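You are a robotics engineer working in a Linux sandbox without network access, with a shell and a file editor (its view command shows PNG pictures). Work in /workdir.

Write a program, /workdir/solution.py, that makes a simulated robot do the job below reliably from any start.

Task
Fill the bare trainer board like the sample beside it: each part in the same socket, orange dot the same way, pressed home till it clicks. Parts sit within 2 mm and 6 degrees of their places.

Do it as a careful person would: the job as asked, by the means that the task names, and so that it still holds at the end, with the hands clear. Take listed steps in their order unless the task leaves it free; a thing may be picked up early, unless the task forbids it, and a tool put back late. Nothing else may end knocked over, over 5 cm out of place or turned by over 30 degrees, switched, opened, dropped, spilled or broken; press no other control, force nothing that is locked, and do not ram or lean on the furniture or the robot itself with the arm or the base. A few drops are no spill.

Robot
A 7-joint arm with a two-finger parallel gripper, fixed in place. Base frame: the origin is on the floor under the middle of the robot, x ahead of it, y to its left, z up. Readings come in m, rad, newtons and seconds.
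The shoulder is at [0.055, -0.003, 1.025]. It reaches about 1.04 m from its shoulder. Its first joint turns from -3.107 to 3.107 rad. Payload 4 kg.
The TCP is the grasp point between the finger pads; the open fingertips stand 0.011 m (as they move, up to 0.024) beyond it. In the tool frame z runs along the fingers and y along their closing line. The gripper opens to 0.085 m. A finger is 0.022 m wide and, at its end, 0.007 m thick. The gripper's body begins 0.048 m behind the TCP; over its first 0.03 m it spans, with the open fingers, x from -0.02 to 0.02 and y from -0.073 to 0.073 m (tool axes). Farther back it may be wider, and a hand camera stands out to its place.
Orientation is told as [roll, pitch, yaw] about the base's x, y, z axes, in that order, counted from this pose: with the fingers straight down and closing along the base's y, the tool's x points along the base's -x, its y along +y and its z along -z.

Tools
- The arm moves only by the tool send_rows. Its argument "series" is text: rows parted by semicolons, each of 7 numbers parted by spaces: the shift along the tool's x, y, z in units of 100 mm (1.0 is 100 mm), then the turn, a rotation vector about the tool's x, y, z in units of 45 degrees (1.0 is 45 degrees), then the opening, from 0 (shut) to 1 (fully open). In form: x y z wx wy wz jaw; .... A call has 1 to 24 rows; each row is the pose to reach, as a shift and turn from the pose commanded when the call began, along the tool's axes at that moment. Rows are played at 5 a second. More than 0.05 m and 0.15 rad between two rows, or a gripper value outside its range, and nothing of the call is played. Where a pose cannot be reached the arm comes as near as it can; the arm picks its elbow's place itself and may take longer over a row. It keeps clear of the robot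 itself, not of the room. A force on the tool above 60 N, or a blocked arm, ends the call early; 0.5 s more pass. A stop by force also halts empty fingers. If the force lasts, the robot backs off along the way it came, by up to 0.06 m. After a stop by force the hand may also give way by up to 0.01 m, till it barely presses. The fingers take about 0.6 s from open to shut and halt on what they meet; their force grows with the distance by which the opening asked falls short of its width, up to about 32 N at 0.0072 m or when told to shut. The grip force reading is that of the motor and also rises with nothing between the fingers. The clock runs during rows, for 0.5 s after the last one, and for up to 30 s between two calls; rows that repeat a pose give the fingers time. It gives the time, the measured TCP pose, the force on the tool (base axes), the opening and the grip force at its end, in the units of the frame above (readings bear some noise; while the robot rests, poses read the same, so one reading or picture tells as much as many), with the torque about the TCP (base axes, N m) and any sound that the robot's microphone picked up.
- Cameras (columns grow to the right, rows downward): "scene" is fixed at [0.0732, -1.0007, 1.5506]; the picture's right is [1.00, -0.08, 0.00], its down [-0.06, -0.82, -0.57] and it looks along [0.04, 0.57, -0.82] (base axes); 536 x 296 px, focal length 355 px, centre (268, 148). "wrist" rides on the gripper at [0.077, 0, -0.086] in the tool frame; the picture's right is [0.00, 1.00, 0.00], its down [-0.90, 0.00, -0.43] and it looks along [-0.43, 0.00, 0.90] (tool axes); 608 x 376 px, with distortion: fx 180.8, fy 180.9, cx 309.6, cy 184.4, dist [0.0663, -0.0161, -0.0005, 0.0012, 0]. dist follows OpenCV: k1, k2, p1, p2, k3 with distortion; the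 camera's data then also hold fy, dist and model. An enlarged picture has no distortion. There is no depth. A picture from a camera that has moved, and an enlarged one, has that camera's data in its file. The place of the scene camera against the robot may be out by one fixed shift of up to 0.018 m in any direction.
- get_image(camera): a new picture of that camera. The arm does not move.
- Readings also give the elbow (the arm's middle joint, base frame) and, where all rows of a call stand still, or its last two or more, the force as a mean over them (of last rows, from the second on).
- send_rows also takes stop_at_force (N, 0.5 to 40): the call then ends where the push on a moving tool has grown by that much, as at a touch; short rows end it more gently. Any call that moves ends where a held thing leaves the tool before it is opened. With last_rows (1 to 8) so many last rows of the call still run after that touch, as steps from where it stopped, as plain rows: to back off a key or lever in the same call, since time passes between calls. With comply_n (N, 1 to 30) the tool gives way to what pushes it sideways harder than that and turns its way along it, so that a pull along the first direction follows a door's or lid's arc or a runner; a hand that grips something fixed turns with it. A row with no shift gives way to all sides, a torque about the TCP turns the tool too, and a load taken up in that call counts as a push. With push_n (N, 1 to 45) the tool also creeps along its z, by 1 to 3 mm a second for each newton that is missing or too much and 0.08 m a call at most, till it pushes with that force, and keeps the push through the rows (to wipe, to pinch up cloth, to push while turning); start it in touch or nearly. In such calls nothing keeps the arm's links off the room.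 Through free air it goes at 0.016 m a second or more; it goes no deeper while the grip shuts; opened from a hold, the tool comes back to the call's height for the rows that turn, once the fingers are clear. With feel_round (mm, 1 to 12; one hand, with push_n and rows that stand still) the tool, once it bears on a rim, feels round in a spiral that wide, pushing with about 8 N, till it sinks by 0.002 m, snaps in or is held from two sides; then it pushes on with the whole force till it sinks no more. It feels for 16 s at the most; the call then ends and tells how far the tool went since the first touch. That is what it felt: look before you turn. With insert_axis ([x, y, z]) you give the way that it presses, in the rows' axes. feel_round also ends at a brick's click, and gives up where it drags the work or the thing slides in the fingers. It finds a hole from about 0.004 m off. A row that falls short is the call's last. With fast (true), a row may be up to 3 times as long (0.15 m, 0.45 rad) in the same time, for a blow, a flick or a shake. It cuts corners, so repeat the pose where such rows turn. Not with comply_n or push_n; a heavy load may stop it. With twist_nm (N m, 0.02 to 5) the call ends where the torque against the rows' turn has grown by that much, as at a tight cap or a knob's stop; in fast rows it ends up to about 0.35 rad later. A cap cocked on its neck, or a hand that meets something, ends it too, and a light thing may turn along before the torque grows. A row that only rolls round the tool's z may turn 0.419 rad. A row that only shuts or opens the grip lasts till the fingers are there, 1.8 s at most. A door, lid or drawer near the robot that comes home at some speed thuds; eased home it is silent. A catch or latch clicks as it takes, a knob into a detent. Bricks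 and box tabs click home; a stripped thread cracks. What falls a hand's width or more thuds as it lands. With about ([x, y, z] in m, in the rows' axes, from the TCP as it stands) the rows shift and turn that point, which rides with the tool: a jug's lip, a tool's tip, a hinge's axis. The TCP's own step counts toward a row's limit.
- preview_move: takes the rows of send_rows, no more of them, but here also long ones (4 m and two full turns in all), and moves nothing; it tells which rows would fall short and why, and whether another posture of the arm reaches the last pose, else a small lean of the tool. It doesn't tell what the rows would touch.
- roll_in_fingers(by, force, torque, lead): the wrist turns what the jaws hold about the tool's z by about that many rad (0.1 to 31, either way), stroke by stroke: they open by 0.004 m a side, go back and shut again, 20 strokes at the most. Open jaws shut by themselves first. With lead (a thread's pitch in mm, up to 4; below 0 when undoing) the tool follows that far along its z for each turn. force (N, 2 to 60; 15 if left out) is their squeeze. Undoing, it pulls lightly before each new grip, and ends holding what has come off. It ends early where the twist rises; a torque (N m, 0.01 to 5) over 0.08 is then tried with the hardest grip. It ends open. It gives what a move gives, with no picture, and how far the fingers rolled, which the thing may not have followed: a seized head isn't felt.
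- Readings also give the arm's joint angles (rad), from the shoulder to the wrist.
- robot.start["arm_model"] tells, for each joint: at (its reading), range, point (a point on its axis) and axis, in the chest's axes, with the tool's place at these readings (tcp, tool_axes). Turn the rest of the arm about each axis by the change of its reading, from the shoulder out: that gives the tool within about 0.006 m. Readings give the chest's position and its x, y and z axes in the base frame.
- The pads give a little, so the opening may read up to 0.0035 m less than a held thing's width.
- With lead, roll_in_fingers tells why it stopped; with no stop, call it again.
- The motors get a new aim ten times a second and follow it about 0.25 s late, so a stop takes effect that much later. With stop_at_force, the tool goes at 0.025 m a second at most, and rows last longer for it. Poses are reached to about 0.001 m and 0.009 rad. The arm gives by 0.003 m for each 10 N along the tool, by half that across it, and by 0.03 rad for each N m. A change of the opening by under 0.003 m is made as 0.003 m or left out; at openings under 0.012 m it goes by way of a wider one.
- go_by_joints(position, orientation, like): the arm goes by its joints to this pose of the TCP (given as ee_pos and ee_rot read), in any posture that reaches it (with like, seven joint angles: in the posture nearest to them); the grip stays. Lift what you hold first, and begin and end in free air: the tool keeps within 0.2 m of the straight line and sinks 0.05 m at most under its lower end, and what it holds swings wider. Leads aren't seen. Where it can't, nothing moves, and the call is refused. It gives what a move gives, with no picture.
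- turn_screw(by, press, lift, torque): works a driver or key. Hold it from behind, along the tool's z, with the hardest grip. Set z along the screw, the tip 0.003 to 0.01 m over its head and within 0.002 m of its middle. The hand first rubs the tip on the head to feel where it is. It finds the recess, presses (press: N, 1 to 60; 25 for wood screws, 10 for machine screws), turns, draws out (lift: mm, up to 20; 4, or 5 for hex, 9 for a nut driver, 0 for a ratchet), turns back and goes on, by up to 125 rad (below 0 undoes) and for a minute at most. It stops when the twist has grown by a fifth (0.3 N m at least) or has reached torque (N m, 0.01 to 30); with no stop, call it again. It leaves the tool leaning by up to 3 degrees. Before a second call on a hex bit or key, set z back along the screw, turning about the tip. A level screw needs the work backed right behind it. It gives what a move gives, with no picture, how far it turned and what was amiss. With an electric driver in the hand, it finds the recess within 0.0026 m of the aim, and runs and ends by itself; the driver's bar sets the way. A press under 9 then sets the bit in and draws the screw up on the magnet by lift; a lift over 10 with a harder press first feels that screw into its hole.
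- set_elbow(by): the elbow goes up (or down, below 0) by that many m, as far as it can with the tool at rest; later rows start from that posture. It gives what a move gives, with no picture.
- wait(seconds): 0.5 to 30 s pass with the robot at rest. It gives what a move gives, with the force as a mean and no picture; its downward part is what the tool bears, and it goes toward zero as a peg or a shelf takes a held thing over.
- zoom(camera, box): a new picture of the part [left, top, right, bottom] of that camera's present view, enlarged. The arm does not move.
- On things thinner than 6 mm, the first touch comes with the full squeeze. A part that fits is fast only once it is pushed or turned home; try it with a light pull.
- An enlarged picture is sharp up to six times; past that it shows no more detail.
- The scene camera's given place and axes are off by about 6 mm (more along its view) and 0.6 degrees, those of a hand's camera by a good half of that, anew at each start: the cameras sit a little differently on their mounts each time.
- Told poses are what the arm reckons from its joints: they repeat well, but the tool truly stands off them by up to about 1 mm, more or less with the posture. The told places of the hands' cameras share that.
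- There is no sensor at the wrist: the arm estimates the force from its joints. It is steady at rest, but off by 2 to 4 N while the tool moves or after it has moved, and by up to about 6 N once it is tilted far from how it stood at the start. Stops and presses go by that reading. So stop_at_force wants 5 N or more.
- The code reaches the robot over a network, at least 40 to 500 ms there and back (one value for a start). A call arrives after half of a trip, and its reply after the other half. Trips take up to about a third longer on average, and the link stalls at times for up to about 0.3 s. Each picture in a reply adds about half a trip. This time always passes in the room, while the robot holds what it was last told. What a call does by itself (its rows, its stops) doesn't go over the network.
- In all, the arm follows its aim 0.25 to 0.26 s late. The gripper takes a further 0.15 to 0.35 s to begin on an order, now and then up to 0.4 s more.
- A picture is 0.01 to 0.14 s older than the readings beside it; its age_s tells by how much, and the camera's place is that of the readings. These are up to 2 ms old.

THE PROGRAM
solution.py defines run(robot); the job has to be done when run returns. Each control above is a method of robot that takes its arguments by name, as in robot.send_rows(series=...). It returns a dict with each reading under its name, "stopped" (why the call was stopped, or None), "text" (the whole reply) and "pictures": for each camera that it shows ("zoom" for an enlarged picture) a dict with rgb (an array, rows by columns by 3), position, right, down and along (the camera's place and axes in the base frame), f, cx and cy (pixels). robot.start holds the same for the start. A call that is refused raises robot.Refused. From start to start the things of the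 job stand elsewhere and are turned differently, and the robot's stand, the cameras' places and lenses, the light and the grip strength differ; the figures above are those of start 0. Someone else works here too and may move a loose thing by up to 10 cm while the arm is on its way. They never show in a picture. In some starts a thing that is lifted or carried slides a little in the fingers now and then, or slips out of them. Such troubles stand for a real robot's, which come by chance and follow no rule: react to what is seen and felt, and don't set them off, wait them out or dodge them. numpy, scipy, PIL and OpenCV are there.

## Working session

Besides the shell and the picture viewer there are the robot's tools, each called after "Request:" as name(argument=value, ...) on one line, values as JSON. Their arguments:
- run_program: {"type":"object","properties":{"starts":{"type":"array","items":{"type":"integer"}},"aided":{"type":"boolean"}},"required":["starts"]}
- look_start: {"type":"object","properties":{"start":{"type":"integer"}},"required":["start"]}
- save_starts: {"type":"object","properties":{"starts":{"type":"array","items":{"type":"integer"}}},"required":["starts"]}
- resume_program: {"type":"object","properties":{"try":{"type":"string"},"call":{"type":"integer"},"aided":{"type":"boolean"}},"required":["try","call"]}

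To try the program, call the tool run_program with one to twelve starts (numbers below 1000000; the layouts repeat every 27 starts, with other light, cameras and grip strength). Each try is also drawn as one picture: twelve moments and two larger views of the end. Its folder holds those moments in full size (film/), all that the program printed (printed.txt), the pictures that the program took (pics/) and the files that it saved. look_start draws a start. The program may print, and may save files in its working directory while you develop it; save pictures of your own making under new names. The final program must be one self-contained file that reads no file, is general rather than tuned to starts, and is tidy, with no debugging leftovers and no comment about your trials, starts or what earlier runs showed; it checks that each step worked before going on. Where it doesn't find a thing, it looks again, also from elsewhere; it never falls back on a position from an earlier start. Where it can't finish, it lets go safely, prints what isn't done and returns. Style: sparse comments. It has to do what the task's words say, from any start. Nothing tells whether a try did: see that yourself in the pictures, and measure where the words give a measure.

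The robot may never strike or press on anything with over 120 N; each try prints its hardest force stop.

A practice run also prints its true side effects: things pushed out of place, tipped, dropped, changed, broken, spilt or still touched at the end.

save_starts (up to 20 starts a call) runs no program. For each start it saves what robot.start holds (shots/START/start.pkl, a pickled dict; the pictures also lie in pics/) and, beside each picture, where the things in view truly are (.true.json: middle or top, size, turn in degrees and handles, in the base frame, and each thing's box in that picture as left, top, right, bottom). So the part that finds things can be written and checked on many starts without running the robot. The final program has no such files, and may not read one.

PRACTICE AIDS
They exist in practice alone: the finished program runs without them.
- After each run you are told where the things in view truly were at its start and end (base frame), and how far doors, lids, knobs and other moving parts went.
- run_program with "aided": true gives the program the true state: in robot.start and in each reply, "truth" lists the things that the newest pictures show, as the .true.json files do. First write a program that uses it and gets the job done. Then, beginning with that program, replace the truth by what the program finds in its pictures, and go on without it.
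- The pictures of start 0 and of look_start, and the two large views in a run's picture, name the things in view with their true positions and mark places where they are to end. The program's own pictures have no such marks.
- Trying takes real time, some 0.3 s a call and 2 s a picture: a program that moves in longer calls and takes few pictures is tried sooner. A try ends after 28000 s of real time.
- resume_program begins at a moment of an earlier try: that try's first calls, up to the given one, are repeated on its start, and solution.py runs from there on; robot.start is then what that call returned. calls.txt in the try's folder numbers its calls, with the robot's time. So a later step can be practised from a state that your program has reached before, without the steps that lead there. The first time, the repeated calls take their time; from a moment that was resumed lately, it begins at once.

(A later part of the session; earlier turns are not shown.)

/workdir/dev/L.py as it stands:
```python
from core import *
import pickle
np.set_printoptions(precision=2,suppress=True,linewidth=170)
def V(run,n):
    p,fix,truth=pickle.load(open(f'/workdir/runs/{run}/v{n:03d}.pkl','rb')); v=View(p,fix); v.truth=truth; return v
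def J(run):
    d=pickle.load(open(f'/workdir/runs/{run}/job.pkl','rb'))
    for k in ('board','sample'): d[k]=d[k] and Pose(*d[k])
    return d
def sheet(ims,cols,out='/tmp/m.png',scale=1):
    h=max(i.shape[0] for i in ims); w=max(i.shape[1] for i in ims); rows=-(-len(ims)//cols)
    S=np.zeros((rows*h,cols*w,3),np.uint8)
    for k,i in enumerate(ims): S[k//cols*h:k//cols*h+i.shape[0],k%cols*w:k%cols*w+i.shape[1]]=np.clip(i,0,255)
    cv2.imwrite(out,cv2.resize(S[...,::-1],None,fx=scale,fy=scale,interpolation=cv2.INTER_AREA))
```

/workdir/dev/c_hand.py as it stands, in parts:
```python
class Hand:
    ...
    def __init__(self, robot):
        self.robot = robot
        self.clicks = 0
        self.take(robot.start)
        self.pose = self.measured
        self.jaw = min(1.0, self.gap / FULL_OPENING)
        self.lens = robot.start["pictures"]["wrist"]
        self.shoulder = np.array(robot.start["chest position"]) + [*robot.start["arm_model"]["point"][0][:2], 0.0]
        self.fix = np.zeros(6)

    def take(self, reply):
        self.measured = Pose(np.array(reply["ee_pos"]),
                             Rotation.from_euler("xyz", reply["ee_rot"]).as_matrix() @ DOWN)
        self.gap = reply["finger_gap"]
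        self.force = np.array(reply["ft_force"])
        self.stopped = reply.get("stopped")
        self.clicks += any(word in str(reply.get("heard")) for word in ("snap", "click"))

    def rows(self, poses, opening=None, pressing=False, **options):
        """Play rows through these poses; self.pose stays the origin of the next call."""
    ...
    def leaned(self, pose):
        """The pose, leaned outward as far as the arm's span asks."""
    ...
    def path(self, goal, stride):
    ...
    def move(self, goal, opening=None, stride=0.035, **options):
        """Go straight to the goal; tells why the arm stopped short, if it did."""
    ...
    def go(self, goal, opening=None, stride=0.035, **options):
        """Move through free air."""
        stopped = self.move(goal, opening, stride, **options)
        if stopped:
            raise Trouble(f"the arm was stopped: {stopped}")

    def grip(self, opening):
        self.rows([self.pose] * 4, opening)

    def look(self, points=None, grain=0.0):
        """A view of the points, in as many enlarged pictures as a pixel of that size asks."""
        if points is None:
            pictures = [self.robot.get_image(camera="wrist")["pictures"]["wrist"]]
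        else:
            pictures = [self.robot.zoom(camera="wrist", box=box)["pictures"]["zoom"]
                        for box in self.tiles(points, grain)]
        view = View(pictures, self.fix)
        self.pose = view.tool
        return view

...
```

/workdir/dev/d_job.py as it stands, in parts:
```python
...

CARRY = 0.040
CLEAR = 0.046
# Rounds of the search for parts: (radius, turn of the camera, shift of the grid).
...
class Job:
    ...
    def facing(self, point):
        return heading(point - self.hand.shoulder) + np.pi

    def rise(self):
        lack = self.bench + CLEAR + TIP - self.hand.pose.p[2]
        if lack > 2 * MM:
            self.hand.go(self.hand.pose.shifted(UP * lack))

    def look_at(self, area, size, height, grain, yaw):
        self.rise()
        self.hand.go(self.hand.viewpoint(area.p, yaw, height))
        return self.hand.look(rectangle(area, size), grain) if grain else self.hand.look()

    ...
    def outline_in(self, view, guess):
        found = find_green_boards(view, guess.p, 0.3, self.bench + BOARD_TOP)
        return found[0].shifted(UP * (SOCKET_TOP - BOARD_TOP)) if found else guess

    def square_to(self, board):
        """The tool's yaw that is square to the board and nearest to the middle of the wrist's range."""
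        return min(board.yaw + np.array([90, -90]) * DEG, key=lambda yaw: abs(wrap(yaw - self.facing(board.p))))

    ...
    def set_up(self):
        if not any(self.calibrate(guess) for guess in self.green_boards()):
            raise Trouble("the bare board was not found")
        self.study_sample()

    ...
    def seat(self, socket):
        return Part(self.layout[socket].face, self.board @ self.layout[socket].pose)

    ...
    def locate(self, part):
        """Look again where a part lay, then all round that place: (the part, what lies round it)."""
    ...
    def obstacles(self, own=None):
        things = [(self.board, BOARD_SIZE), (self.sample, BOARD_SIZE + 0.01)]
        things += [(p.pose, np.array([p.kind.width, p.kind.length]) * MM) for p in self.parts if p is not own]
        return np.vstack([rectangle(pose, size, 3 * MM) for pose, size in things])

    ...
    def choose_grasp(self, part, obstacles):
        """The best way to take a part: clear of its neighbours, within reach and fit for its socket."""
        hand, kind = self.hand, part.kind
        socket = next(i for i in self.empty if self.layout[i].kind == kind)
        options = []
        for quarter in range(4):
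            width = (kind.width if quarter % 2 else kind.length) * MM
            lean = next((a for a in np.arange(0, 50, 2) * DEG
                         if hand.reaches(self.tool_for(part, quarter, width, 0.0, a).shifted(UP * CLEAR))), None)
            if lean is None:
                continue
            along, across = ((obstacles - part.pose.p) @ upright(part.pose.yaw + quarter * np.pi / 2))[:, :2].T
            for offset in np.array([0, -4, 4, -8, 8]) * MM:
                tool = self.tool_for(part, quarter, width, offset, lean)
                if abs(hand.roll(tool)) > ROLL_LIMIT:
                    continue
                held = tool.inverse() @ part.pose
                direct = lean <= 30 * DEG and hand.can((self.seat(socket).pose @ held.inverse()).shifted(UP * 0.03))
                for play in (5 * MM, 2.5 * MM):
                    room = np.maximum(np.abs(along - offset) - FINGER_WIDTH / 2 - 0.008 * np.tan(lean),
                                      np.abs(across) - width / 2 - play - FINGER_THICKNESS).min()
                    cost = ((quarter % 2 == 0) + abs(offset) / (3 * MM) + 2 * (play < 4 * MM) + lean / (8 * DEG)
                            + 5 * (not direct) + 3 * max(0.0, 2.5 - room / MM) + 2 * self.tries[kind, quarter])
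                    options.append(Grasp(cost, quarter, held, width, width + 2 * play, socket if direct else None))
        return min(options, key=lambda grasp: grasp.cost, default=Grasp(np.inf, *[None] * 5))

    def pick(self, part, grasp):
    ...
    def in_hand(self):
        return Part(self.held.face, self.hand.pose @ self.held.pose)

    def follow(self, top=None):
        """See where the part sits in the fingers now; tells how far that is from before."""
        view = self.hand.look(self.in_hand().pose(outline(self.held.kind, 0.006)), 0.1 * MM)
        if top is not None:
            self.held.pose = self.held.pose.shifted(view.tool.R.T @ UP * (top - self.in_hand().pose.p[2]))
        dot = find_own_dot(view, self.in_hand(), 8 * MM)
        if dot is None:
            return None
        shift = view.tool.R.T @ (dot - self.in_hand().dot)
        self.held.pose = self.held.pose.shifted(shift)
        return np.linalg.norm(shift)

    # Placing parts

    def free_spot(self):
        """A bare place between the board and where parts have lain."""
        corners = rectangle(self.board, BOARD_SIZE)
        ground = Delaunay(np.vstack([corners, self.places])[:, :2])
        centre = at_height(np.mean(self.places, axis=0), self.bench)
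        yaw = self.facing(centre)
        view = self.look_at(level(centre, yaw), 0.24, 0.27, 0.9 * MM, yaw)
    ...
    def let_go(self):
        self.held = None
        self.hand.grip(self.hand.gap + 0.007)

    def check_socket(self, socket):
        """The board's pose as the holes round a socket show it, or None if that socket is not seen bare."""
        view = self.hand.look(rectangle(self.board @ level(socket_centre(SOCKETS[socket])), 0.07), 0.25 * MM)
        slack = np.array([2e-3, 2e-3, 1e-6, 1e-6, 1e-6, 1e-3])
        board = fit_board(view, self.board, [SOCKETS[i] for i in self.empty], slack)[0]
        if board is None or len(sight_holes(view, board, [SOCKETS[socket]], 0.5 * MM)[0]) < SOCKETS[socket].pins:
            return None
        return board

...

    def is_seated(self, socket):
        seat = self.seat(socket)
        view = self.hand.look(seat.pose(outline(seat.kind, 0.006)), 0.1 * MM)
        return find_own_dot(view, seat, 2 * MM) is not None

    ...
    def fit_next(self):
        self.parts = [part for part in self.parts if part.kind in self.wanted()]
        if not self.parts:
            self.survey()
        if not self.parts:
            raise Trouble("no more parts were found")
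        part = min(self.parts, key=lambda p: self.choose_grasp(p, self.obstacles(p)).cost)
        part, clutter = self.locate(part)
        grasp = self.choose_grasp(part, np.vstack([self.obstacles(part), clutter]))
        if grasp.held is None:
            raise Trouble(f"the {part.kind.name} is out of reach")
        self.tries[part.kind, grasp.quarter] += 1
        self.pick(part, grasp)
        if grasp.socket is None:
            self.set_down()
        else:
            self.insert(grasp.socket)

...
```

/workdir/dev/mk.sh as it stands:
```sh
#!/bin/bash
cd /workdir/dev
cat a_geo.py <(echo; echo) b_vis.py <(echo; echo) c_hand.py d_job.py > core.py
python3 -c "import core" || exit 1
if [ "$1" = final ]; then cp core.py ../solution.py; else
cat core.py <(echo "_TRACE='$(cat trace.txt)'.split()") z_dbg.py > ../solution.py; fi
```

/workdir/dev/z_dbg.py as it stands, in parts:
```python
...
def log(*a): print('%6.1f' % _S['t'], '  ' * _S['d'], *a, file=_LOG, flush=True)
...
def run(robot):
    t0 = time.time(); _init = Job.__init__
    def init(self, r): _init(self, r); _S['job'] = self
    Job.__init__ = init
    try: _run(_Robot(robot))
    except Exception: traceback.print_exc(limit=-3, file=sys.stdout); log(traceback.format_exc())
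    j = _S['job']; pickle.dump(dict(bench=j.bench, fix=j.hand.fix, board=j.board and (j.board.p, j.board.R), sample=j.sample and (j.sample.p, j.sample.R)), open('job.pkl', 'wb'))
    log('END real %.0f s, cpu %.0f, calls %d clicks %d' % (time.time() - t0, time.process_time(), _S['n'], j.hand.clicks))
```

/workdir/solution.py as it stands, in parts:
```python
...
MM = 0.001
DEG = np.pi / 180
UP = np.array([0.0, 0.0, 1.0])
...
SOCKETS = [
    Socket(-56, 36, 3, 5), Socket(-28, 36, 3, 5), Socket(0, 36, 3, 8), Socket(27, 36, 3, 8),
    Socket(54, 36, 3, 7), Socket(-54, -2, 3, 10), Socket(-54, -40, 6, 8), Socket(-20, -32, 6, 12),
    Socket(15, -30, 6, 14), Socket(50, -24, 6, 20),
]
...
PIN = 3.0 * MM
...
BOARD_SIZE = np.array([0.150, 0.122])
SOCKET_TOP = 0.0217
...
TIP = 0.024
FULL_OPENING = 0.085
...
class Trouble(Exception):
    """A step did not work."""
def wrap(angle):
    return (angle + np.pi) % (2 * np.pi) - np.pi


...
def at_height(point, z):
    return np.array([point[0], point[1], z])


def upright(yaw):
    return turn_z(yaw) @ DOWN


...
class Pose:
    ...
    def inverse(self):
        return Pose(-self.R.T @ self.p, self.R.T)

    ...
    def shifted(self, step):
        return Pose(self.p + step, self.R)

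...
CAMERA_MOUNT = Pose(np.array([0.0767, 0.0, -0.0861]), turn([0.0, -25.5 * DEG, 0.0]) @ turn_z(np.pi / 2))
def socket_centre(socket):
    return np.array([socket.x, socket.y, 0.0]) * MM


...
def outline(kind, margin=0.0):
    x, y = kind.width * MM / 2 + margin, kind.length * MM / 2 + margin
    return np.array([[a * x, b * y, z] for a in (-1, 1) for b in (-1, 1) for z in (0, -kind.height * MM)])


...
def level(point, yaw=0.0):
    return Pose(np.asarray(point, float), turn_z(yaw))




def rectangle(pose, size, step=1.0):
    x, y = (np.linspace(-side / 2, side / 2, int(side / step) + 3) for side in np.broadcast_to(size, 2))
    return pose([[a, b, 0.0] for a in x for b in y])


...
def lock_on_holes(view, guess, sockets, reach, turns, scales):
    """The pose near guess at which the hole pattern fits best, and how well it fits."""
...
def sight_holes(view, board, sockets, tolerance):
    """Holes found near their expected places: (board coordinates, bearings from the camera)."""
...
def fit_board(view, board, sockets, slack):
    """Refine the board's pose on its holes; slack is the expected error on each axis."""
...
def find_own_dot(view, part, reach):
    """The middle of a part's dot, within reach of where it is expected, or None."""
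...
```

View /tmp/m.png

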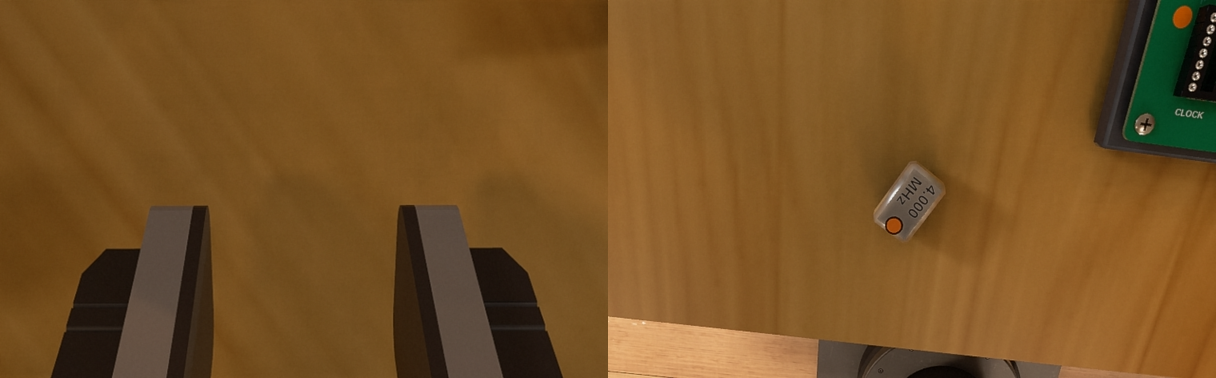

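```bash
cd /workdir/dev; python3 - <<'E'
c=open('c_hand.py').read()
c=c.replace("        self.clicks = 0\n","        self.latched = 0\n")
c=c.replace('''        self.clicks += any(word in str(reply.get("heard")) for word in ("snap", "click"))
''','''        self.listen(reply)

    def listen(self, reply):
        """Keep count of the parts that have clicked home and not popped out again."""
        heard = str(reply.get("heard"))
        self.latched += heard.count("snap") + heard.count("click") - heard.count("pop")
        return reply
''')
c=c.replace('''[self.robot.get_image(camera="wrist")["pictures"]["wrist"]]''','''[self.listen(self.robot.get_image(camera="wrist"))["pictures"]["wrist"]]''')
c=c.replace('''[self.robot.zoom(camera="wrist", box=box)["pictures"]["zoom"]''','''[self.listen(self.robot.zoom(camera="wrist", box=box))["pictures"]["zoom"]''')
open('c_hand.py','w').write(c)

d=open('d_job.py').read()
d=d.replace("cost = ((quarter % 2 == 0) +","cost = (2.5 * (quarter % 2 == 0) +")
a=d.index("    def follow("); b=d.index("    # Placing parts")
d=d[:a]+'''    def follow(self, top=None):
        """See where the part's dot sits in the fingers now; top is the part's height, if that is known."""
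        view = self.hand.look(self.in_hand().pose(outline(self.held.kind, 0.006)), 0.1 * MM)
        if top is not None:
            self.shift_held(UP * (top - self.in_hand().pose.p[2]))
        dot = find_own_dot(view, self.in_hand(), 8 * MM)
        if dot is not None:
            self.shift_held(dot - self.in_hand().dot)
        return dot

    def shift_held(self, step):
        self.held.pose = self.held.pose.shifted(self.hand.pose.R.T @ step)

'''+d[b:]
a=d.index("    def check_socket"); b=d.index("    def is_seated")
d=d[:a]+'''    def track_board(self, view, guess, socket, reach, turns):
        """Update the board's pose on the holes in view; tells whether this socket is seen bare."""
        sockets = [SOCKETS[i] for i in self.empty]
        board = lock_on_holes(view, guess, sockets, reach, turns, [1.0])[0]
        board = fit_board(view, board, sockets, np.array([2e-3, 2e-3, 1e-6, 1e-6, 1e-6, 2e-3]))[0]
        if board is None or len(sight_holes(view, board, [SOCKETS[socket]], 0.5 * MM)[0]) < 1.5 * SOCKETS[socket].pins:
            return False
        self.board = board
        return True

    def find_board_again(self, socket):
        yaw = self.square_to(self.board)
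        guess = self.outline_in(self.look_at(self.board, None, 0.3, None, yaw), self.board)
        guess = level(guess.p, min(guess.yaw + np.array([0, np.pi]), key=lambda a: abs(wrap(a - self.board.yaw))))
        view = self.look_at(guess, BOARD_SIZE + 0.012, 0.17, 0.3 * MM, self.square_to(guess))
        return self.track_board(view, guess, socket, 0.008, np.arange(-3, 3.1, 0.5) * DEG)

    def goal(self, socket):
        return self.seat(socket).pose @ self.held.pose.inverse()

    def approach(self, socket):
        """Bring the held part over its socket, stopping short of it to see that it is bare."""
        hand, over = self.hand, UP * (CARRY + PIN - SOCKET_TOP)
        ahead = at_height(self.goal(socket).R[:, 0], 0.0)
        ahead /= np.linalg.norm(ahead)
        short = ahead * np.ptp(self.seat(socket).pose(outline(self.held.kind)) @ ahead)
        hand.go(self.goal(socket).shifted(over - short), stride=0.02)
        view = hand.look(rectangle(self.board @ level(socket_centre(SOCKETS[socket])), 0.07), 0.25 * MM)
        if not (self.track_board(view, self.board, socket, 0.003, [0.0]) or self.find_board_again(socket)):
            raise Trouble(f"the socket of the {self.held.kind.name} is not clear")
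        hand.go(self.goal(socket).shifted(over), stride=0.02)

    def enter(self, socket):
        """Lower the pins into the socket. An early touch tells that the part has slid down in the fingers."""
        hand = self.hand
        for _ in range(4):
            hand.go(self.goal(socket).shifted(UP * 0.008))
            self.follow()
            goal = self.goal(socket)
            hand.go(goal.shifted(UP * 0.005))
            hand.move(goal.shifted(-UP * 0.0015), stride=0.002)
            if hand.gap < 0.006:
                break
            early = hand.measured.p[2] - goal.p[2] - CLICK_TRAVEL
            if early < 0.9 * MM:
                return
            sight = self.in_hand().dot - (hand.pose @ CAMERA_MOUNT).p
            self.shift_held(sight * early / -sight[2])
        raise Trouble(f"the {self.held.kind.name} does not enter its socket")

    def press(self, limit):
        """Push straight down till there is a click, the force is at its limit or the fingers slide."""
        hand = self.hand
        latched, start = hand.latched, Pose(at_height(hand.pose.p, hand.measured.p[2]), hand.pose.R)
        for depth in np.arange(9, 31, 3) * MM:
            deeper = start.shifted(-UP * depth)
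            hand.rows(hand.path(deeper, 0.002) + [deeper] * 2, pressing=True)
            if hand.latched > latched or hand.stopped or hand.force[2] > limit or start.p[2] - hand.measured.p[2] > 0.003:
                break
        # A little of the push stays on, so that the hand never draws the part out again.
        hand.move(Pose(at_height(start.p, hand.measured.p[2] - 0.003), start.R), stride=0.004, pressing=True)

    def insert(self, socket):
        hand, latched = self.hand, self.hand.latched
        self.approach(socket)
        self.enter(socket)
        if hand.latched <= latched:
            self.press(28.0)
        kind = self.held.kind
        self.let_go()
        hand.go(hand.pose.shifted(UP * 0.035))
        if not self.is_seated(socket):
            self.parts.append(self.seat(socket))
            raise Trouble(f"the {kind.name} is not in its socket")
        self.empty.remove(socket)
        if hand.latched <= latched:
            self.press_top(socket)

    def press_top(self, socket):
        """Press a part home with the shut fingertips."""
        hand = self.hand
        goal = Pose(self.seat(socket).pose.p + UP * TIP, upright(self.square_to(self.board)))
        hand.go(goal.shifted(UP * 0.025), 0.0)
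        hand.grip(0.0)
        hand.go(goal.shifted(UP * 0.006))
        hand.move(goal.shifted(-UP * 0.002), stride=0.002)
        self.press(38.0)
        hand.go(goal.shifted(UP * 0.03))

'''+d[b:]
d=d.replace('''        self.tries[part.kind, grasp.quarter] += 1
        self.pick(part, grasp)
''','''        self.tries[part.kind, grasp.quarter] += 1
        self.pick(part, grasp)
        self.tries[part.kind, grasp.quarter] -= 1
''')
d=d.replace("CARRY = 0.040\n","CLICK_TRAVEL = 0.8 * MM\nCARRY = 0.040\n")
open('d_job.py','w').write(d)
z=open('z_dbg.py').read().replace("j.hand.clicks","j.hand.latched")
open('z_dbg.py','w').write(z)
E
echo "calibrate study_sample scan survey locate pick free_spot set_down track_board find_board_again enter press insert press_top is_seated" > trace.txt
cat > x4.py <<'E'


_rng = np.random.default_rng(int(abs(sum(__import__('builtins').hash(str(i)) for i in range(1))) % 1000))
def _work(self):
    hand = self.hand
    self.set_up()
    rng = np.random.default_rng(int(self.board.p[0] * 1e6) % 1000)
    for _ in range(3): self.fit_next()
    out = []
    while self.parts:
        try:
            part = min(self.parts, key=lambda p: self.choose_grasp(p, self.obstacles(p)).cost)
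            part, clutter = self.locate(part)
            grasp = self.choose_grasp(part, np.vstack([self.obstacles(part), clutter]))
            self.pick(part, grasp)
            socket = next(i for i in self.empty if self.layout[i].kind == part.kind)
            poses = hand.path(self.goal(socket).shifted(UP * (CARRY + PIN - SOCKET_TOP)), 0.02)
            n = int(len(poses) * rng.uniform(0.35, 0.97))
            if n > 12: hand.rows(poses[:n - 12][:24]); hand.rows(poses[:n - 11][23:][:24] or [hand.pose])
            poses = poses[max(0, n - 11):n + 3]
            lines = []
            for k, pose in enumerate(poses):
                step = hand.pose.inverse() @ pose
                lines.append(" ".join("%.5f" % x for x in [*step.p * 10, *Rotation.from_matrix(step.R).as_rotvec() / (45 * DEG), 0 if k < len(poses) - 5 else (grasp.width + 0.006) / FULL_OPENING]))
            hand.take(self.robot.send_rows(series="; ".join(lines))); hand.pose = poses[-1]; hand.jaw = 0.3; self.held = None
            self.robot.wait(seconds=0.5); self.rise()
            hand.go(hand.pose.shifted(UP * 0.04)); hand.look(rectangle(level(at_height(hand.pose.p, 0.77)), 0.2), 1.0 * MM)
            ts = [t for t in _S['truth'] if t['name'].split()[0] in part.kind.name or t['name'].split()[1] in part.kind.name.split()[:1]]
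            t = min(ts, key=lambda t: np.linalg.norm(np.array(t['centre']) - hand.pose.p))
            c = np.array(t['centre']); first = _views[0] + 1
            if t['tilt'] > 3 or c[2] > 0.769:
                for a in (-135, -45, 45, 135):
                    R = upright(self.facing(c) + a * DEG)
                    hand.go(hand.leaned(Pose(c + UP * 0.15 + R[:, 0] * 0.095 - R @ CAMERA_MOUNT.p, R)))
                    hand.look(rectangle(level(c), 0.055), 0.3 * MM)
            log('DROP', part.kind.name, self.board.inverse()(c) * 1e3, t, first)
            print(part.kind.name[:6], (self.board.inverse()(c) * 1e3).round(), t['tilt'], end='; ')
        except Trouble as e: log('trouble', e)
Job.work = _work
E
./mk.sh; cat x4.py >> ../solution.py
```

```text
(no output)
```

Request:
run_program(starts=[2,9,10,11,12,13], aided=true)

```text
start 2: the program ran to its end; ended at 343 s after 258 calls; force stops 0; side effects: trainer battery is still touched; picture: runs/013_start2/film.png
truly, at the start (base frame, m): white ceramic chip middle [0.118, -0.44, 0.766], turned -76.0 degrees; purple boot chip middle [0.422, -0.495, 0.766], turned -85.0 degrees; black carrier chip middle [0.354, -0.532, 0.766], turned -108.0 degrees; battery module middle [0.33, -0.693, 0.767], turned -8.0 degrees; lamp bar middle [0.231, -0.599, 0.767], turned 165.0 degrees; clock oscillator middle [0.223, -0.746, 0.767], turned -123.0 degrees; switch block middle [0.21, -0.425, 0.767], turned -99.0 degrees; tape relay middle [0.336, -0.625, 0.767], turned 98.0 degrees; digit display middle [0.069, -0.625, 0.767], turned -77.0 degrees; digit display middle [0.375, -0.573, 0.767], turned -77.0 degrees; bare trainer board middle [0.09, -0.535, 0.771], turned 180.0 degrees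; flux brush middle [0.09, -0.669, 0.766], turned -180.0 degrees; finished sample board middle [-0.083, -0.542, 0.776], turned -177.0 degrees; debug probe middle [0.396, -0.678, 0.764], turned 180.0 degrees; dead logic chip middle [-0.02, -0.695, 0.768], turned 175.0 degrees; dead logic chip middle [-0.04, -0.697, 0.768], turned -179.0 degrees
truly, at the end (base frame, m): white ceramic chip middle [0.142, -0.559, 0.784], turned 180.0 degrees; purple boot chip middle [0.107, -0.565, 0.784], turned 180.0 degrees; black carrier chip middle [0.191, -0.554, 0.766], turned -156.0 degrees; battery module middle [0.33, -0.693, 0.806], turned -8.0 degrees; lamp bar middle [0.174, -0.595, 0.766], turned 163.0 degrees; clock oscillator middle [0.223, -0.746, 0.767], turned -123.0 degrees; switch block middle [0.125, -0.465, 0.766], turned 6.0 degrees; tape relay middle [0.227, -0.571, 0.767], turned 126.0 degrees; digit display middle [0.036, -0.499, 0.785], turned 180.0 degrees; digit display middle [0.197, -0.528, 0.771], turned 67.0 degrees; debug probe middle [0.396, -0.678, 0.764], turned 180.0 degrees; red power plug middle [0.305, -0.78, 0.764], turned -180.0 degrees; green debug wire middle [0.478, -0.74, 0.785]; purple debug wire middle [0.478, -0.742, 0.778]; cream debug wire middle [0.481, -0.736, 0.782]; blue debug wire middle [0.48, -0.739, 0.78]
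switch [ 32.  70. -16.] 90; relay [168. -51. -15.] 0; lamp b [ 82. -59. -16.] 90; black  [ 99. -17. -16.] 0; digit  [-57.  36.   3.] 0; relay [135. -35. -15.] 0; Traceback (most recent call last):
  File "solution.py", line 1102, in g
    rep = getattr(self.r, name)(**k); _S['n'] += 1; _S['t'] = rep.get('time', _S['t'])
           ~~~~~~~~~~~~^^
Refused: row 1 steps farther than a row can; nothing moved

start 9: the program ran to its end; ended at 278 s after 187 calls; force stops 0; side effects: trainer clock is still touched; picture: runs/013_start9/film.png
truly, at the start (base frame, m): white ceramic chip middle [0.288, -0.692, 0.766], turned 102.0 degrees; purple boot chip middle [0.274, -0.509, 0.766], turned 138.0 degrees; black carrier chip middle [0.21, -0.669, 0.766], turned 81.0 degrees; battery module middle [0.267, -0.572, 0.767], turned -47.0 degrees; lamp bar middle [0.399, -0.555, 0.767], turned 60.0 degrees; clock oscillator middle [0.354, -0.468, 0.767], turned 31.0 degrees; switch block middle [0.284, -0.623, 0.767], turned 55.0 degrees; tape relay middle [0.216, -0.596, 0.767], turned -10.0 degrees; digit display middle [0.358, -0.571, 0.767], turned -140.0 degrees; digit display middle [0.378, -0.515, 0.767], turned -54.0 degrees; bare trainer board middle [0.09, -0.535, 0.771], turned 180.0 degrees; finished sample board middle [-0.1, -0.52, 0.776], turned -180.0 degrees; flux brush middle [0.09, -0.669, 0.766], turned -180.0 degrees; dead logic chip middle [-0.02, -0.695, 0.768], turned 175.0 degrees; dead logic chip middle [-0.04, -0.697, 0.768], turned -179.0 degrees; scrap tray middle [-0.04, -0.695, 0.77], turned 180.0 degrees
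truly, at the end (base frame, m): white ceramic chip middle [0.288, -0.692, 0.766], turned 102.0 degrees; purple boot chip middle [0.193, -0.553, 0.769], turned 119.0 degrees; black carrier chip middle [0.072, -0.567, 0.784], turned 180.0 degrees; battery module middle [0.267, -0.572, 0.767], turned -47.0 degrees; lamp bar middle [0.399, -0.555, 0.767], turned 60.0 degrees; clock oscillator middle [0.297, -0.476, 0.806], turned 71.0 degrees; switch block middle [0.119, -0.499, 0.785], turned -180.0 degrees; tape relay middle [0.092, -0.499, 0.785], turned -180.0 degrees; digit display middle [0.197, -0.602, 0.766], turned 31.0 degrees; digit display middle [0.378, -0.515, 0.767], turned -54.0 degrees; bare trainer board middle [0.09, -0.535, 0.771], turned 180.0 degrees; debug probe middle [0.396, -0.678, 0.764], turned 180.0 degrees; flux brush middle [0.09, -0.669, 0.766], turned -180.0 degrees; red power plug middle [0.305, -0.78, 0.764], turned -180.0 degrees; cream debug wire middle [0.481, -0.736, 0.782]; green debug wire middle [0.478, -0.74, 0.785]
digit  [104. -67. -15.] 90; purple [100. -18. -12.] 90; Traceback (most recent call last):
  File "solution.py", line 1102, in g
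    rep = getattr(self.r, name)(**k); _S['n'] += 1; _S['t'] = rep.get('time', _S['t'])
           ~~~~~~~~~~~~^^
Refused: row 1 steps farther than a row can; nothing moved

start 10: the program ran to its end; ended at 88 s after 56 calls; force stops 0; side effects: none; picture: runs/013_start10/film.png
truly, at the start (base frame, m): white ceramic chip middle [0.359, -0.554, 0.766], turned 59.0 degrees; purple boot chip middle [0.184, -0.487, 0.766], turned -151.0 degrees; black carrier chip middle [0.067, -0.634, 0.766], turned 94.0 degrees; battery module middle [0.33, -0.629, 0.767], turned -179.0 degrees; lamp bar middle [0.263, -0.57, 0.767], turned 37.0 degrees; clock oscillator middle [0.217, -0.7, 0.767], turned 128.0 degrees; switch block middle [0.365, -0.449, 0.767], turned -79.0 degrees; tape relay middle [0.155, -0.579, 0.767], turned -80.0 degrees; digit display middle [0.216, -0.656, 0.767], turned 35.0 degrees; digit display middle [0.299, -0.449, 0.767], turned -154.0 degrees
truly, at the end (base frame, m): white ceramic chip middle [0.359, -0.554, 0.766], turned 59.0 degrees; purple boot chip middle [0.184, -0.487, 0.766], turned -151.0 degrees; black carrier chip middle [-0.022, -0.622, 0.766], turned 94.0 degrees; battery module middle [0.33, -0.629, 0.767], turned -179.0 degrees; lamp bar middle [0.263, -0.57, 0.767], turned 37.0 degrees; clock oscillator middle [0.217, -0.7, 0.767], turned 128.0 degrees; switch block middle [0.365, -0.449, 0.767], turned -79.0 degrees; tape relay middle [0.155, -0.579, 0.767], turned -80.0 degrees; digit display middle [0.216, -0.656, 0.767], turned 35.0 degrees; digit display middle [0.299, -0.449, 0.767], turned -154.0 degrees; flux brush middle [0.04, -0.669, 0.766], turned 180.0 degrees; bare trainer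 board middle [0.04, -0.535, 0.771], turned 180.0 degrees; dead logic chip middle [-0.07, -0.695, 0.768], turned 175.0 degrees; scrap tray middle [-0.09, -0.695, 0.77], turned 180.0 degrees; dead logic chip middle [-0.09, -0.697, 0.768], turned -179.0 degrees; dead logic chip middle [-0.11, -0.699, 0.768], turned -173.0 degrees
Traceback (most recent call last):
  File "solution.py", line 1037, in fit_next
    self.pick(part, grasp)
    ~~~~~~~~~^^^^^^^^^^^^^
  File "solution.py", line 1089, in g
    try: r = f(self, *a, **k)
             ~^^^^^^^^^^^^^^^
  File "solution.py", line 865, in pick
    raise Trouble(f"the {kind.name} has moved")
<run_path>.Trouble: the black chip has moved

start 11: the program ran to its end; ended at 91 s after 62 calls; force stops 0; side effects: none; picture: runs/013_start11/film.png
truly, at the start (base frame, m): white ceramic chip middle [0.156, -0.594, 0.766], turned -82.0 degrees; purple boot chip middle [0.288, -0.563, 0.766], turned 58.0 degrees; black carrier chip middle [0.156, -0.647, 0.766], turned 124.0 degrees; battery module middle [0.1, -0.549, 0.767], turned 3.0 degrees; lamp bar middle [0.209, -0.652, 0.767], turned -121.0 degrees; clock oscillator middle [0.232, -0.78, 0.767], turned -179.0 degrees; switch block middle [0.187, -0.492, 0.767], turned 114.0 degrees; tape relay middle [0.107, -0.673, 0.767], turned -121.0 degrees; digit display middle [0.255, -0.662, 0.767], turned 164.0 degrees; digit display middle [0.127, -0.502, 0.767], turned 84.0 degrees; bare trainer board middle [-0.01, -0.585, 0.771], turned 180.0 degrees; flux brush middle [-0.01, -0.719, 0.766], turned -180.0 degrees
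truly, at the end (base frame, m): white ceramic chip middle [0.156, -0.594, 0.766], turned -82.0 degrees; purple boot chip middle [0.288, -0.563, 0.766], turned 58.0 degrees; black carrier chip middle [0.156, -0.647, 0.766], turned 124.0 degrees; battery module middle [-0.017, -0.62, 0.785], turned -176.0 degrees; lamp bar middle [0.209, -0.652, 0.767], turned -121.0 degrees; clock oscillator middle [0.232, -0.78, 0.767], turned -179.0 degrees; switch block middle [0.187, -0.492, 0.767], turned 114.0 degrees; tape relay middle [0.107, -0.673, 0.767], turned -121.0 degrees; digit display middle [0.255, -0.662, 0.767], turned 164.0 degrees; digit display middle [0.127, -0.502, 0.767], turned 84.0 degrees; bare trainer board middle [-0.01, -0.585, 0.771], turned 180.0 degrees; flux brush middle [-0.01, -0.719, 0.766], turned -180.0 degrees; dead logic chip middle [-0.12, -0.745, 0.768], turned 175.0 degrees; scrap tray middle [-0.14, -0.745, 0.77], turned 180.0 degrees; dead logic chip middle [-0.14, -0.747, 0.768], turned -179.0 degrees; finished sample board middle [-0.203, -0.576, 0.776], turned -180.0 degrees
Traceback (most recent call last):
  File "solution.py", line 993, in insert
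    self.approach(socket)
    ~~~~~~~~~~~~~^^^^^^^^
  File "solution.py", line 955, in approach
    hand.go(self.goal(socket).shifted(over - short), stride=0.02)
    ~~~~~~~^^^^^^^^^^^^^^^^^^^^^^^^^^^^^^^^^^^^^^^^^^^^^^^^^^^^^^
  File "solution.py", line 600, in go
    raise Trouble(f"the arm was stopped: {stopped}")
<run_path>.Trouble: the arm was stopped: stopped in row 23: the held thing left the tool; the commanded pose is now the measured one

start 12: the program ran to its end; ended at 130 s after 86 calls; force stops 0; side effects: none; picture: runs/013_start12/film.png
truly, at the start (base frame, m): white ceramic chip middle [0.388, -0.569, 0.766], turned 151.0 degrees; purple boot chip middle [0.304, -0.694, 0.766], turned 36.0 degrees; black carrier chip middle [0.3, -0.616, 0.766], turned 148.0 degrees; battery module middle [0.333, -0.462, 0.767], turned 38.0 degrees; lamp bar middle [0.361, -0.661, 0.767], turned 62.0 degrees; clock oscillator middle [0.227, -0.74, 0.767], turned -59.0 degrees; switch block middle [0.424, -0.515, 0.767], turned -94.0 degrees; tape relay middle [0.296, -0.484, 0.767], turned 178.0 degrees; digit display middle [0.216, -0.626, 0.767], turned 110.0 degrees; digit display middle [0.427, -0.48, 0.767], turned 71.0 degrees; bare trainer board middle [0.14, -0.535, 0.771], turned 180.0 degrees
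truly, at the end (base frame, m): white ceramic chip middle [0.388, -0.569, 0.766], turned 151.0 degrees; purple boot chip middle [0.304, -0.694, 0.766], turned 36.0 degrees; black carrier chip middle [0.12, -0.533, 0.782], turned 166.0 degrees; battery module middle [0.333, -0.462, 0.767], turned 38.0 degrees; lamp bar middle [0.361, -0.661, 0.767], turned 62.0 degrees; clock oscillator middle [0.227, -0.74, 0.767], turned -59.0 degrees; switch block middle [0.424, -0.515, 0.767], turned -94.0 degrees; tape relay middle [0.296, -0.484, 0.767], turned 178.0 degrees; digit display middle [0.086, -0.499, 0.785], turned 180.0 degrees; digit display middle [0.427, -0.48, 0.767], turned 71.0 degrees; bare trainer board middle [0.14, -0.535, 0.771], turned -180.0 degrees; flux brush middle [0.14, -0.669, 0.766], turned 180.0 degrees; finished sample board middle [-0.045, -0.527, 0.776], turned 178.0 degrees; scrap tray middle [0.01, -0.695, 0.77], turned 180.0 degrees; glass dish middle [-0.09, -0.71, 0.772], turned 180.0 degrees; adapter board middle [-0.03, -0.78, 0.765], turned -172.0 degrees
Traceback (most recent call last):
  File "solution.py", line 993, in insert
    self.approach(socket)
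    ~~~~~~~~~~~~~^^^^^^^^
  File "solution.py", line 955, in approach
    hand.go(self.goal(socket).shifted(over - short), stride=0.02)
    ~~~~~~~^^^^^^^^^^^^^^^^^^^^^^^^^^^^^^^^^^^^^^^^^^^^^^^^^^^^^^
  File "solution.py", line 600, in go
    raise Trouble(f"the arm was stopped: {stopped}")
<run_path>.Trouble: the arm was stopped: stopped in row 11: the held thing left the tool; the commanded pose is now the measured one

start 13: the program ran to its end; ended at 372 s after 262 calls; force stops 0; side effects: none; picture: runs/013_start13/film.png
truly, at the start (base frame, m): white ceramic chip middle [0.311, -0.487, 0.766], turned 96.0 degrees; purple boot chip middle [0.382, -0.396, 0.766], turned 107.0 degrees; black carrier chip middle [0.137, -0.676, 0.766], turned 153.0 degrees; battery module middle [0.329, -0.611, 0.767], turned 98.0 degrees; lamp bar middle [0.268, -0.609, 0.767], turned 124.0 degrees; clock oscillator middle [0.238, -0.41, 0.767], turned 97.0 degrees; switch block middle [0.414, -0.529, 0.767], turned -154.0 degrees; tape relay middle [0.176, -0.577, 0.767], turned 5.0 degrees; digit display middle [0.224, -0.531, 0.767], turned -120.0 degrees; digit display middle [0.337, -0.44, 0.767], turned -83.0 degrees
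truly, at the end (base frame, m): white ceramic chip middle [0.186, -0.504, 0.766], turned 149.0 degrees; purple boot chip middle [0.223, -0.422, 0.766], turned 33.0 degrees; black carrier chip middle [0.072, -0.517, 0.784], turned 180.0 degrees; battery module middle [0.127, -0.585, 0.767], turned -159.0 degrees; lamp bar middle [0.038, -0.487, 0.785], turned 180.0 degrees; clock oscillator middle [0.176, -0.439, 0.767], turned 153.0 degrees; switch block middle [0.324, -0.532, 0.767], turned -137.0 degrees; tape relay middle [0.092, -0.449, 0.785], turned 180.0 degrees; digit display middle [0.174, -0.496, 0.775], turned 149.0 degrees; digit display middle [0.248, -0.482, 0.766], turned 77.0 degrees; bare trainer board middle [0.09, -0.485, 0.771], turned -180.0 degrees; flux brush middle [0.09, -0.619, 0.766], turned -180.0 degrees; debug probe middle [0.396, -0.628, 0.764], turned 180.0 degrees; red power plug middle [0.305, -0.73, 0.764], turned -180.0 degrees; scrap tray middle [-0.04, -0.645, 0.77], turned 180.0 degrees; finished sample board middle [-0.102, -0.457, 0.776], turned 177.0 degrees
switch [232. -46. -14.] 180; white  [ 94. -18. -15.] 0; oscill [ 84.  47. -14.] 0; purple [131.  64. -15.] 0; digit  [ 82. -10.  -6.] 73; batter [ 35. -99. -14.] 180; digit  [ 82. -10.  -6.] 73; left [0, 1, 3, 4, 6, 8, 9]
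```

```bash
cd /workdir/dev; grep -h DROP ../runs/013_*/log.txt | sed -E "s/'size.*'yaw'/yaw/; s/'name': '[a-z ]*', //" | cut -c1-170; python3 - <<'E'
from L import *
import re,glob
ims=[]
for r in ['013_start2','013_start9','013_start13']:
    for m in re.finditer(r"DROP .*'tilt': (\d+).*\} (\d+)",open(f'../runs/{r}/log.txt').read()):
        if int(m.group(1))>3 and len(ims)<24:
            for k in range(4): ims.append(V(r,int(m.group(2))+k).pictures[0]['rgb'][39:339,104:504])
sheet(ims,4,scale=0.85)
E
```

```text
 197.9  DROP switch block [232.  -46.3 -14.5] {'centre': [0.324, -0.532, 0.767], yaw: -137.0, 'tilt': 180, 'foot_top_z': [0.76, 0.773]} 34
 222.1  DROP white chip [ 93.9 -18.3 -15.5] {'centre': [0.186, -0.504, 0.766], yaw: 149.0, 'tilt': 0, 'foot_top_z': [0.76, 0.771]} 42
 242.5  DROP oscillator [ 83.9  46.6 -14.5] {'centre': [0.176, -0.439, 0.767], yaw: 153.0, 'tilt': 0, 'foot_top_z': [0.76, 0.773]} 46
 263.2  DROP purple chip [130.9  63.7 -15.5] {'centre': [0.223, -0.422, 0.766], yaw: 33.0, 'tilt': 0, 'foot_top_z': [0.76, 0.771]} 50
 295.4  DROP digit display [ 81.9 -10.4  -6.5] {'centre': [0.174, -0.496, 0.775], yaw: 149.0, 'tilt': 73, 'foot_top_z': [0.763, 0.787]} 54
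 334.5  DROP battery module [ 35.  -99.4 -14.5] {'centre': [0.127, -0.585, 0.767], yaw: -159.0, 'tilt': 180, 'foot_top_z': [0.76, 0.773]} 62
 371.4  DROP digit display [ 81.9 -10.4  -6.5] {'centre': [0.174, -0.496, 0.775], yaw: 149.0, 'tilt': 73, 'foot_top_z': [0.763, 0.787]} 70
 198.7  DROP switch block [ 32.4  70.5 -15.8] {'centre': [0.125, -0.465, 0.766], yaw: 6.0, 'tilt': 90, 'foot_top_z': [0.76, 0.772]} 35
 221.2  DROP relay [167.6 -51.3 -14.8] {'centre': [0.26, -0.587, 0.767], yaw: 119.0, 'tilt': 0, 'foot_top_z': [0.76, 0.773]} 43
 253.3  DROP lamp bar [ 81.6 -59.5 -15.8] {'centre': [0.174, -0.595, 0.766], yaw: 163.0, 'tilt': 90, 'foot_top_z': [0.76, 0.772]} 47
 272.8  DROP black chip [ 98.6 -17.4 -15.8] {'centre': [0.191, -0.553, 0.766], yaw: -154.0, 'tilt': 0, 'foot_top_z': [0.76, 0.771]} 55
 309.2  DROP digit display [-56.5  36.4   3.2] {'centre': [0.036, -0.499, 0.785], yaw: 180.0, 'tilt': 0, 'foot_top_z': [0.778, 0.792]} 59
 330.0  DROP relay [134.6 -35.4 -14.8] {'centre': [0.227, -0.571, 0.767], yaw: 126.0, 'tilt': 0, 'foot_top_z': [0.76, 0.773]} 67
 222.3  DROP digit display [104.1 -66.8 -15.4] {'centre': [0.197, -0.602, 0.766], yaw: 31.0, 'tilt': 90, 'foot_top_z': [0.76, 0.773]} 35
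 260.9  DROP purple chip [100.4 -17.8 -12.4] {'centre': [0.193, -0.553, 0.769], yaw: 119.0, 'tilt': 90, 'foot_top_z': [0.76, 0.778]} 43
```

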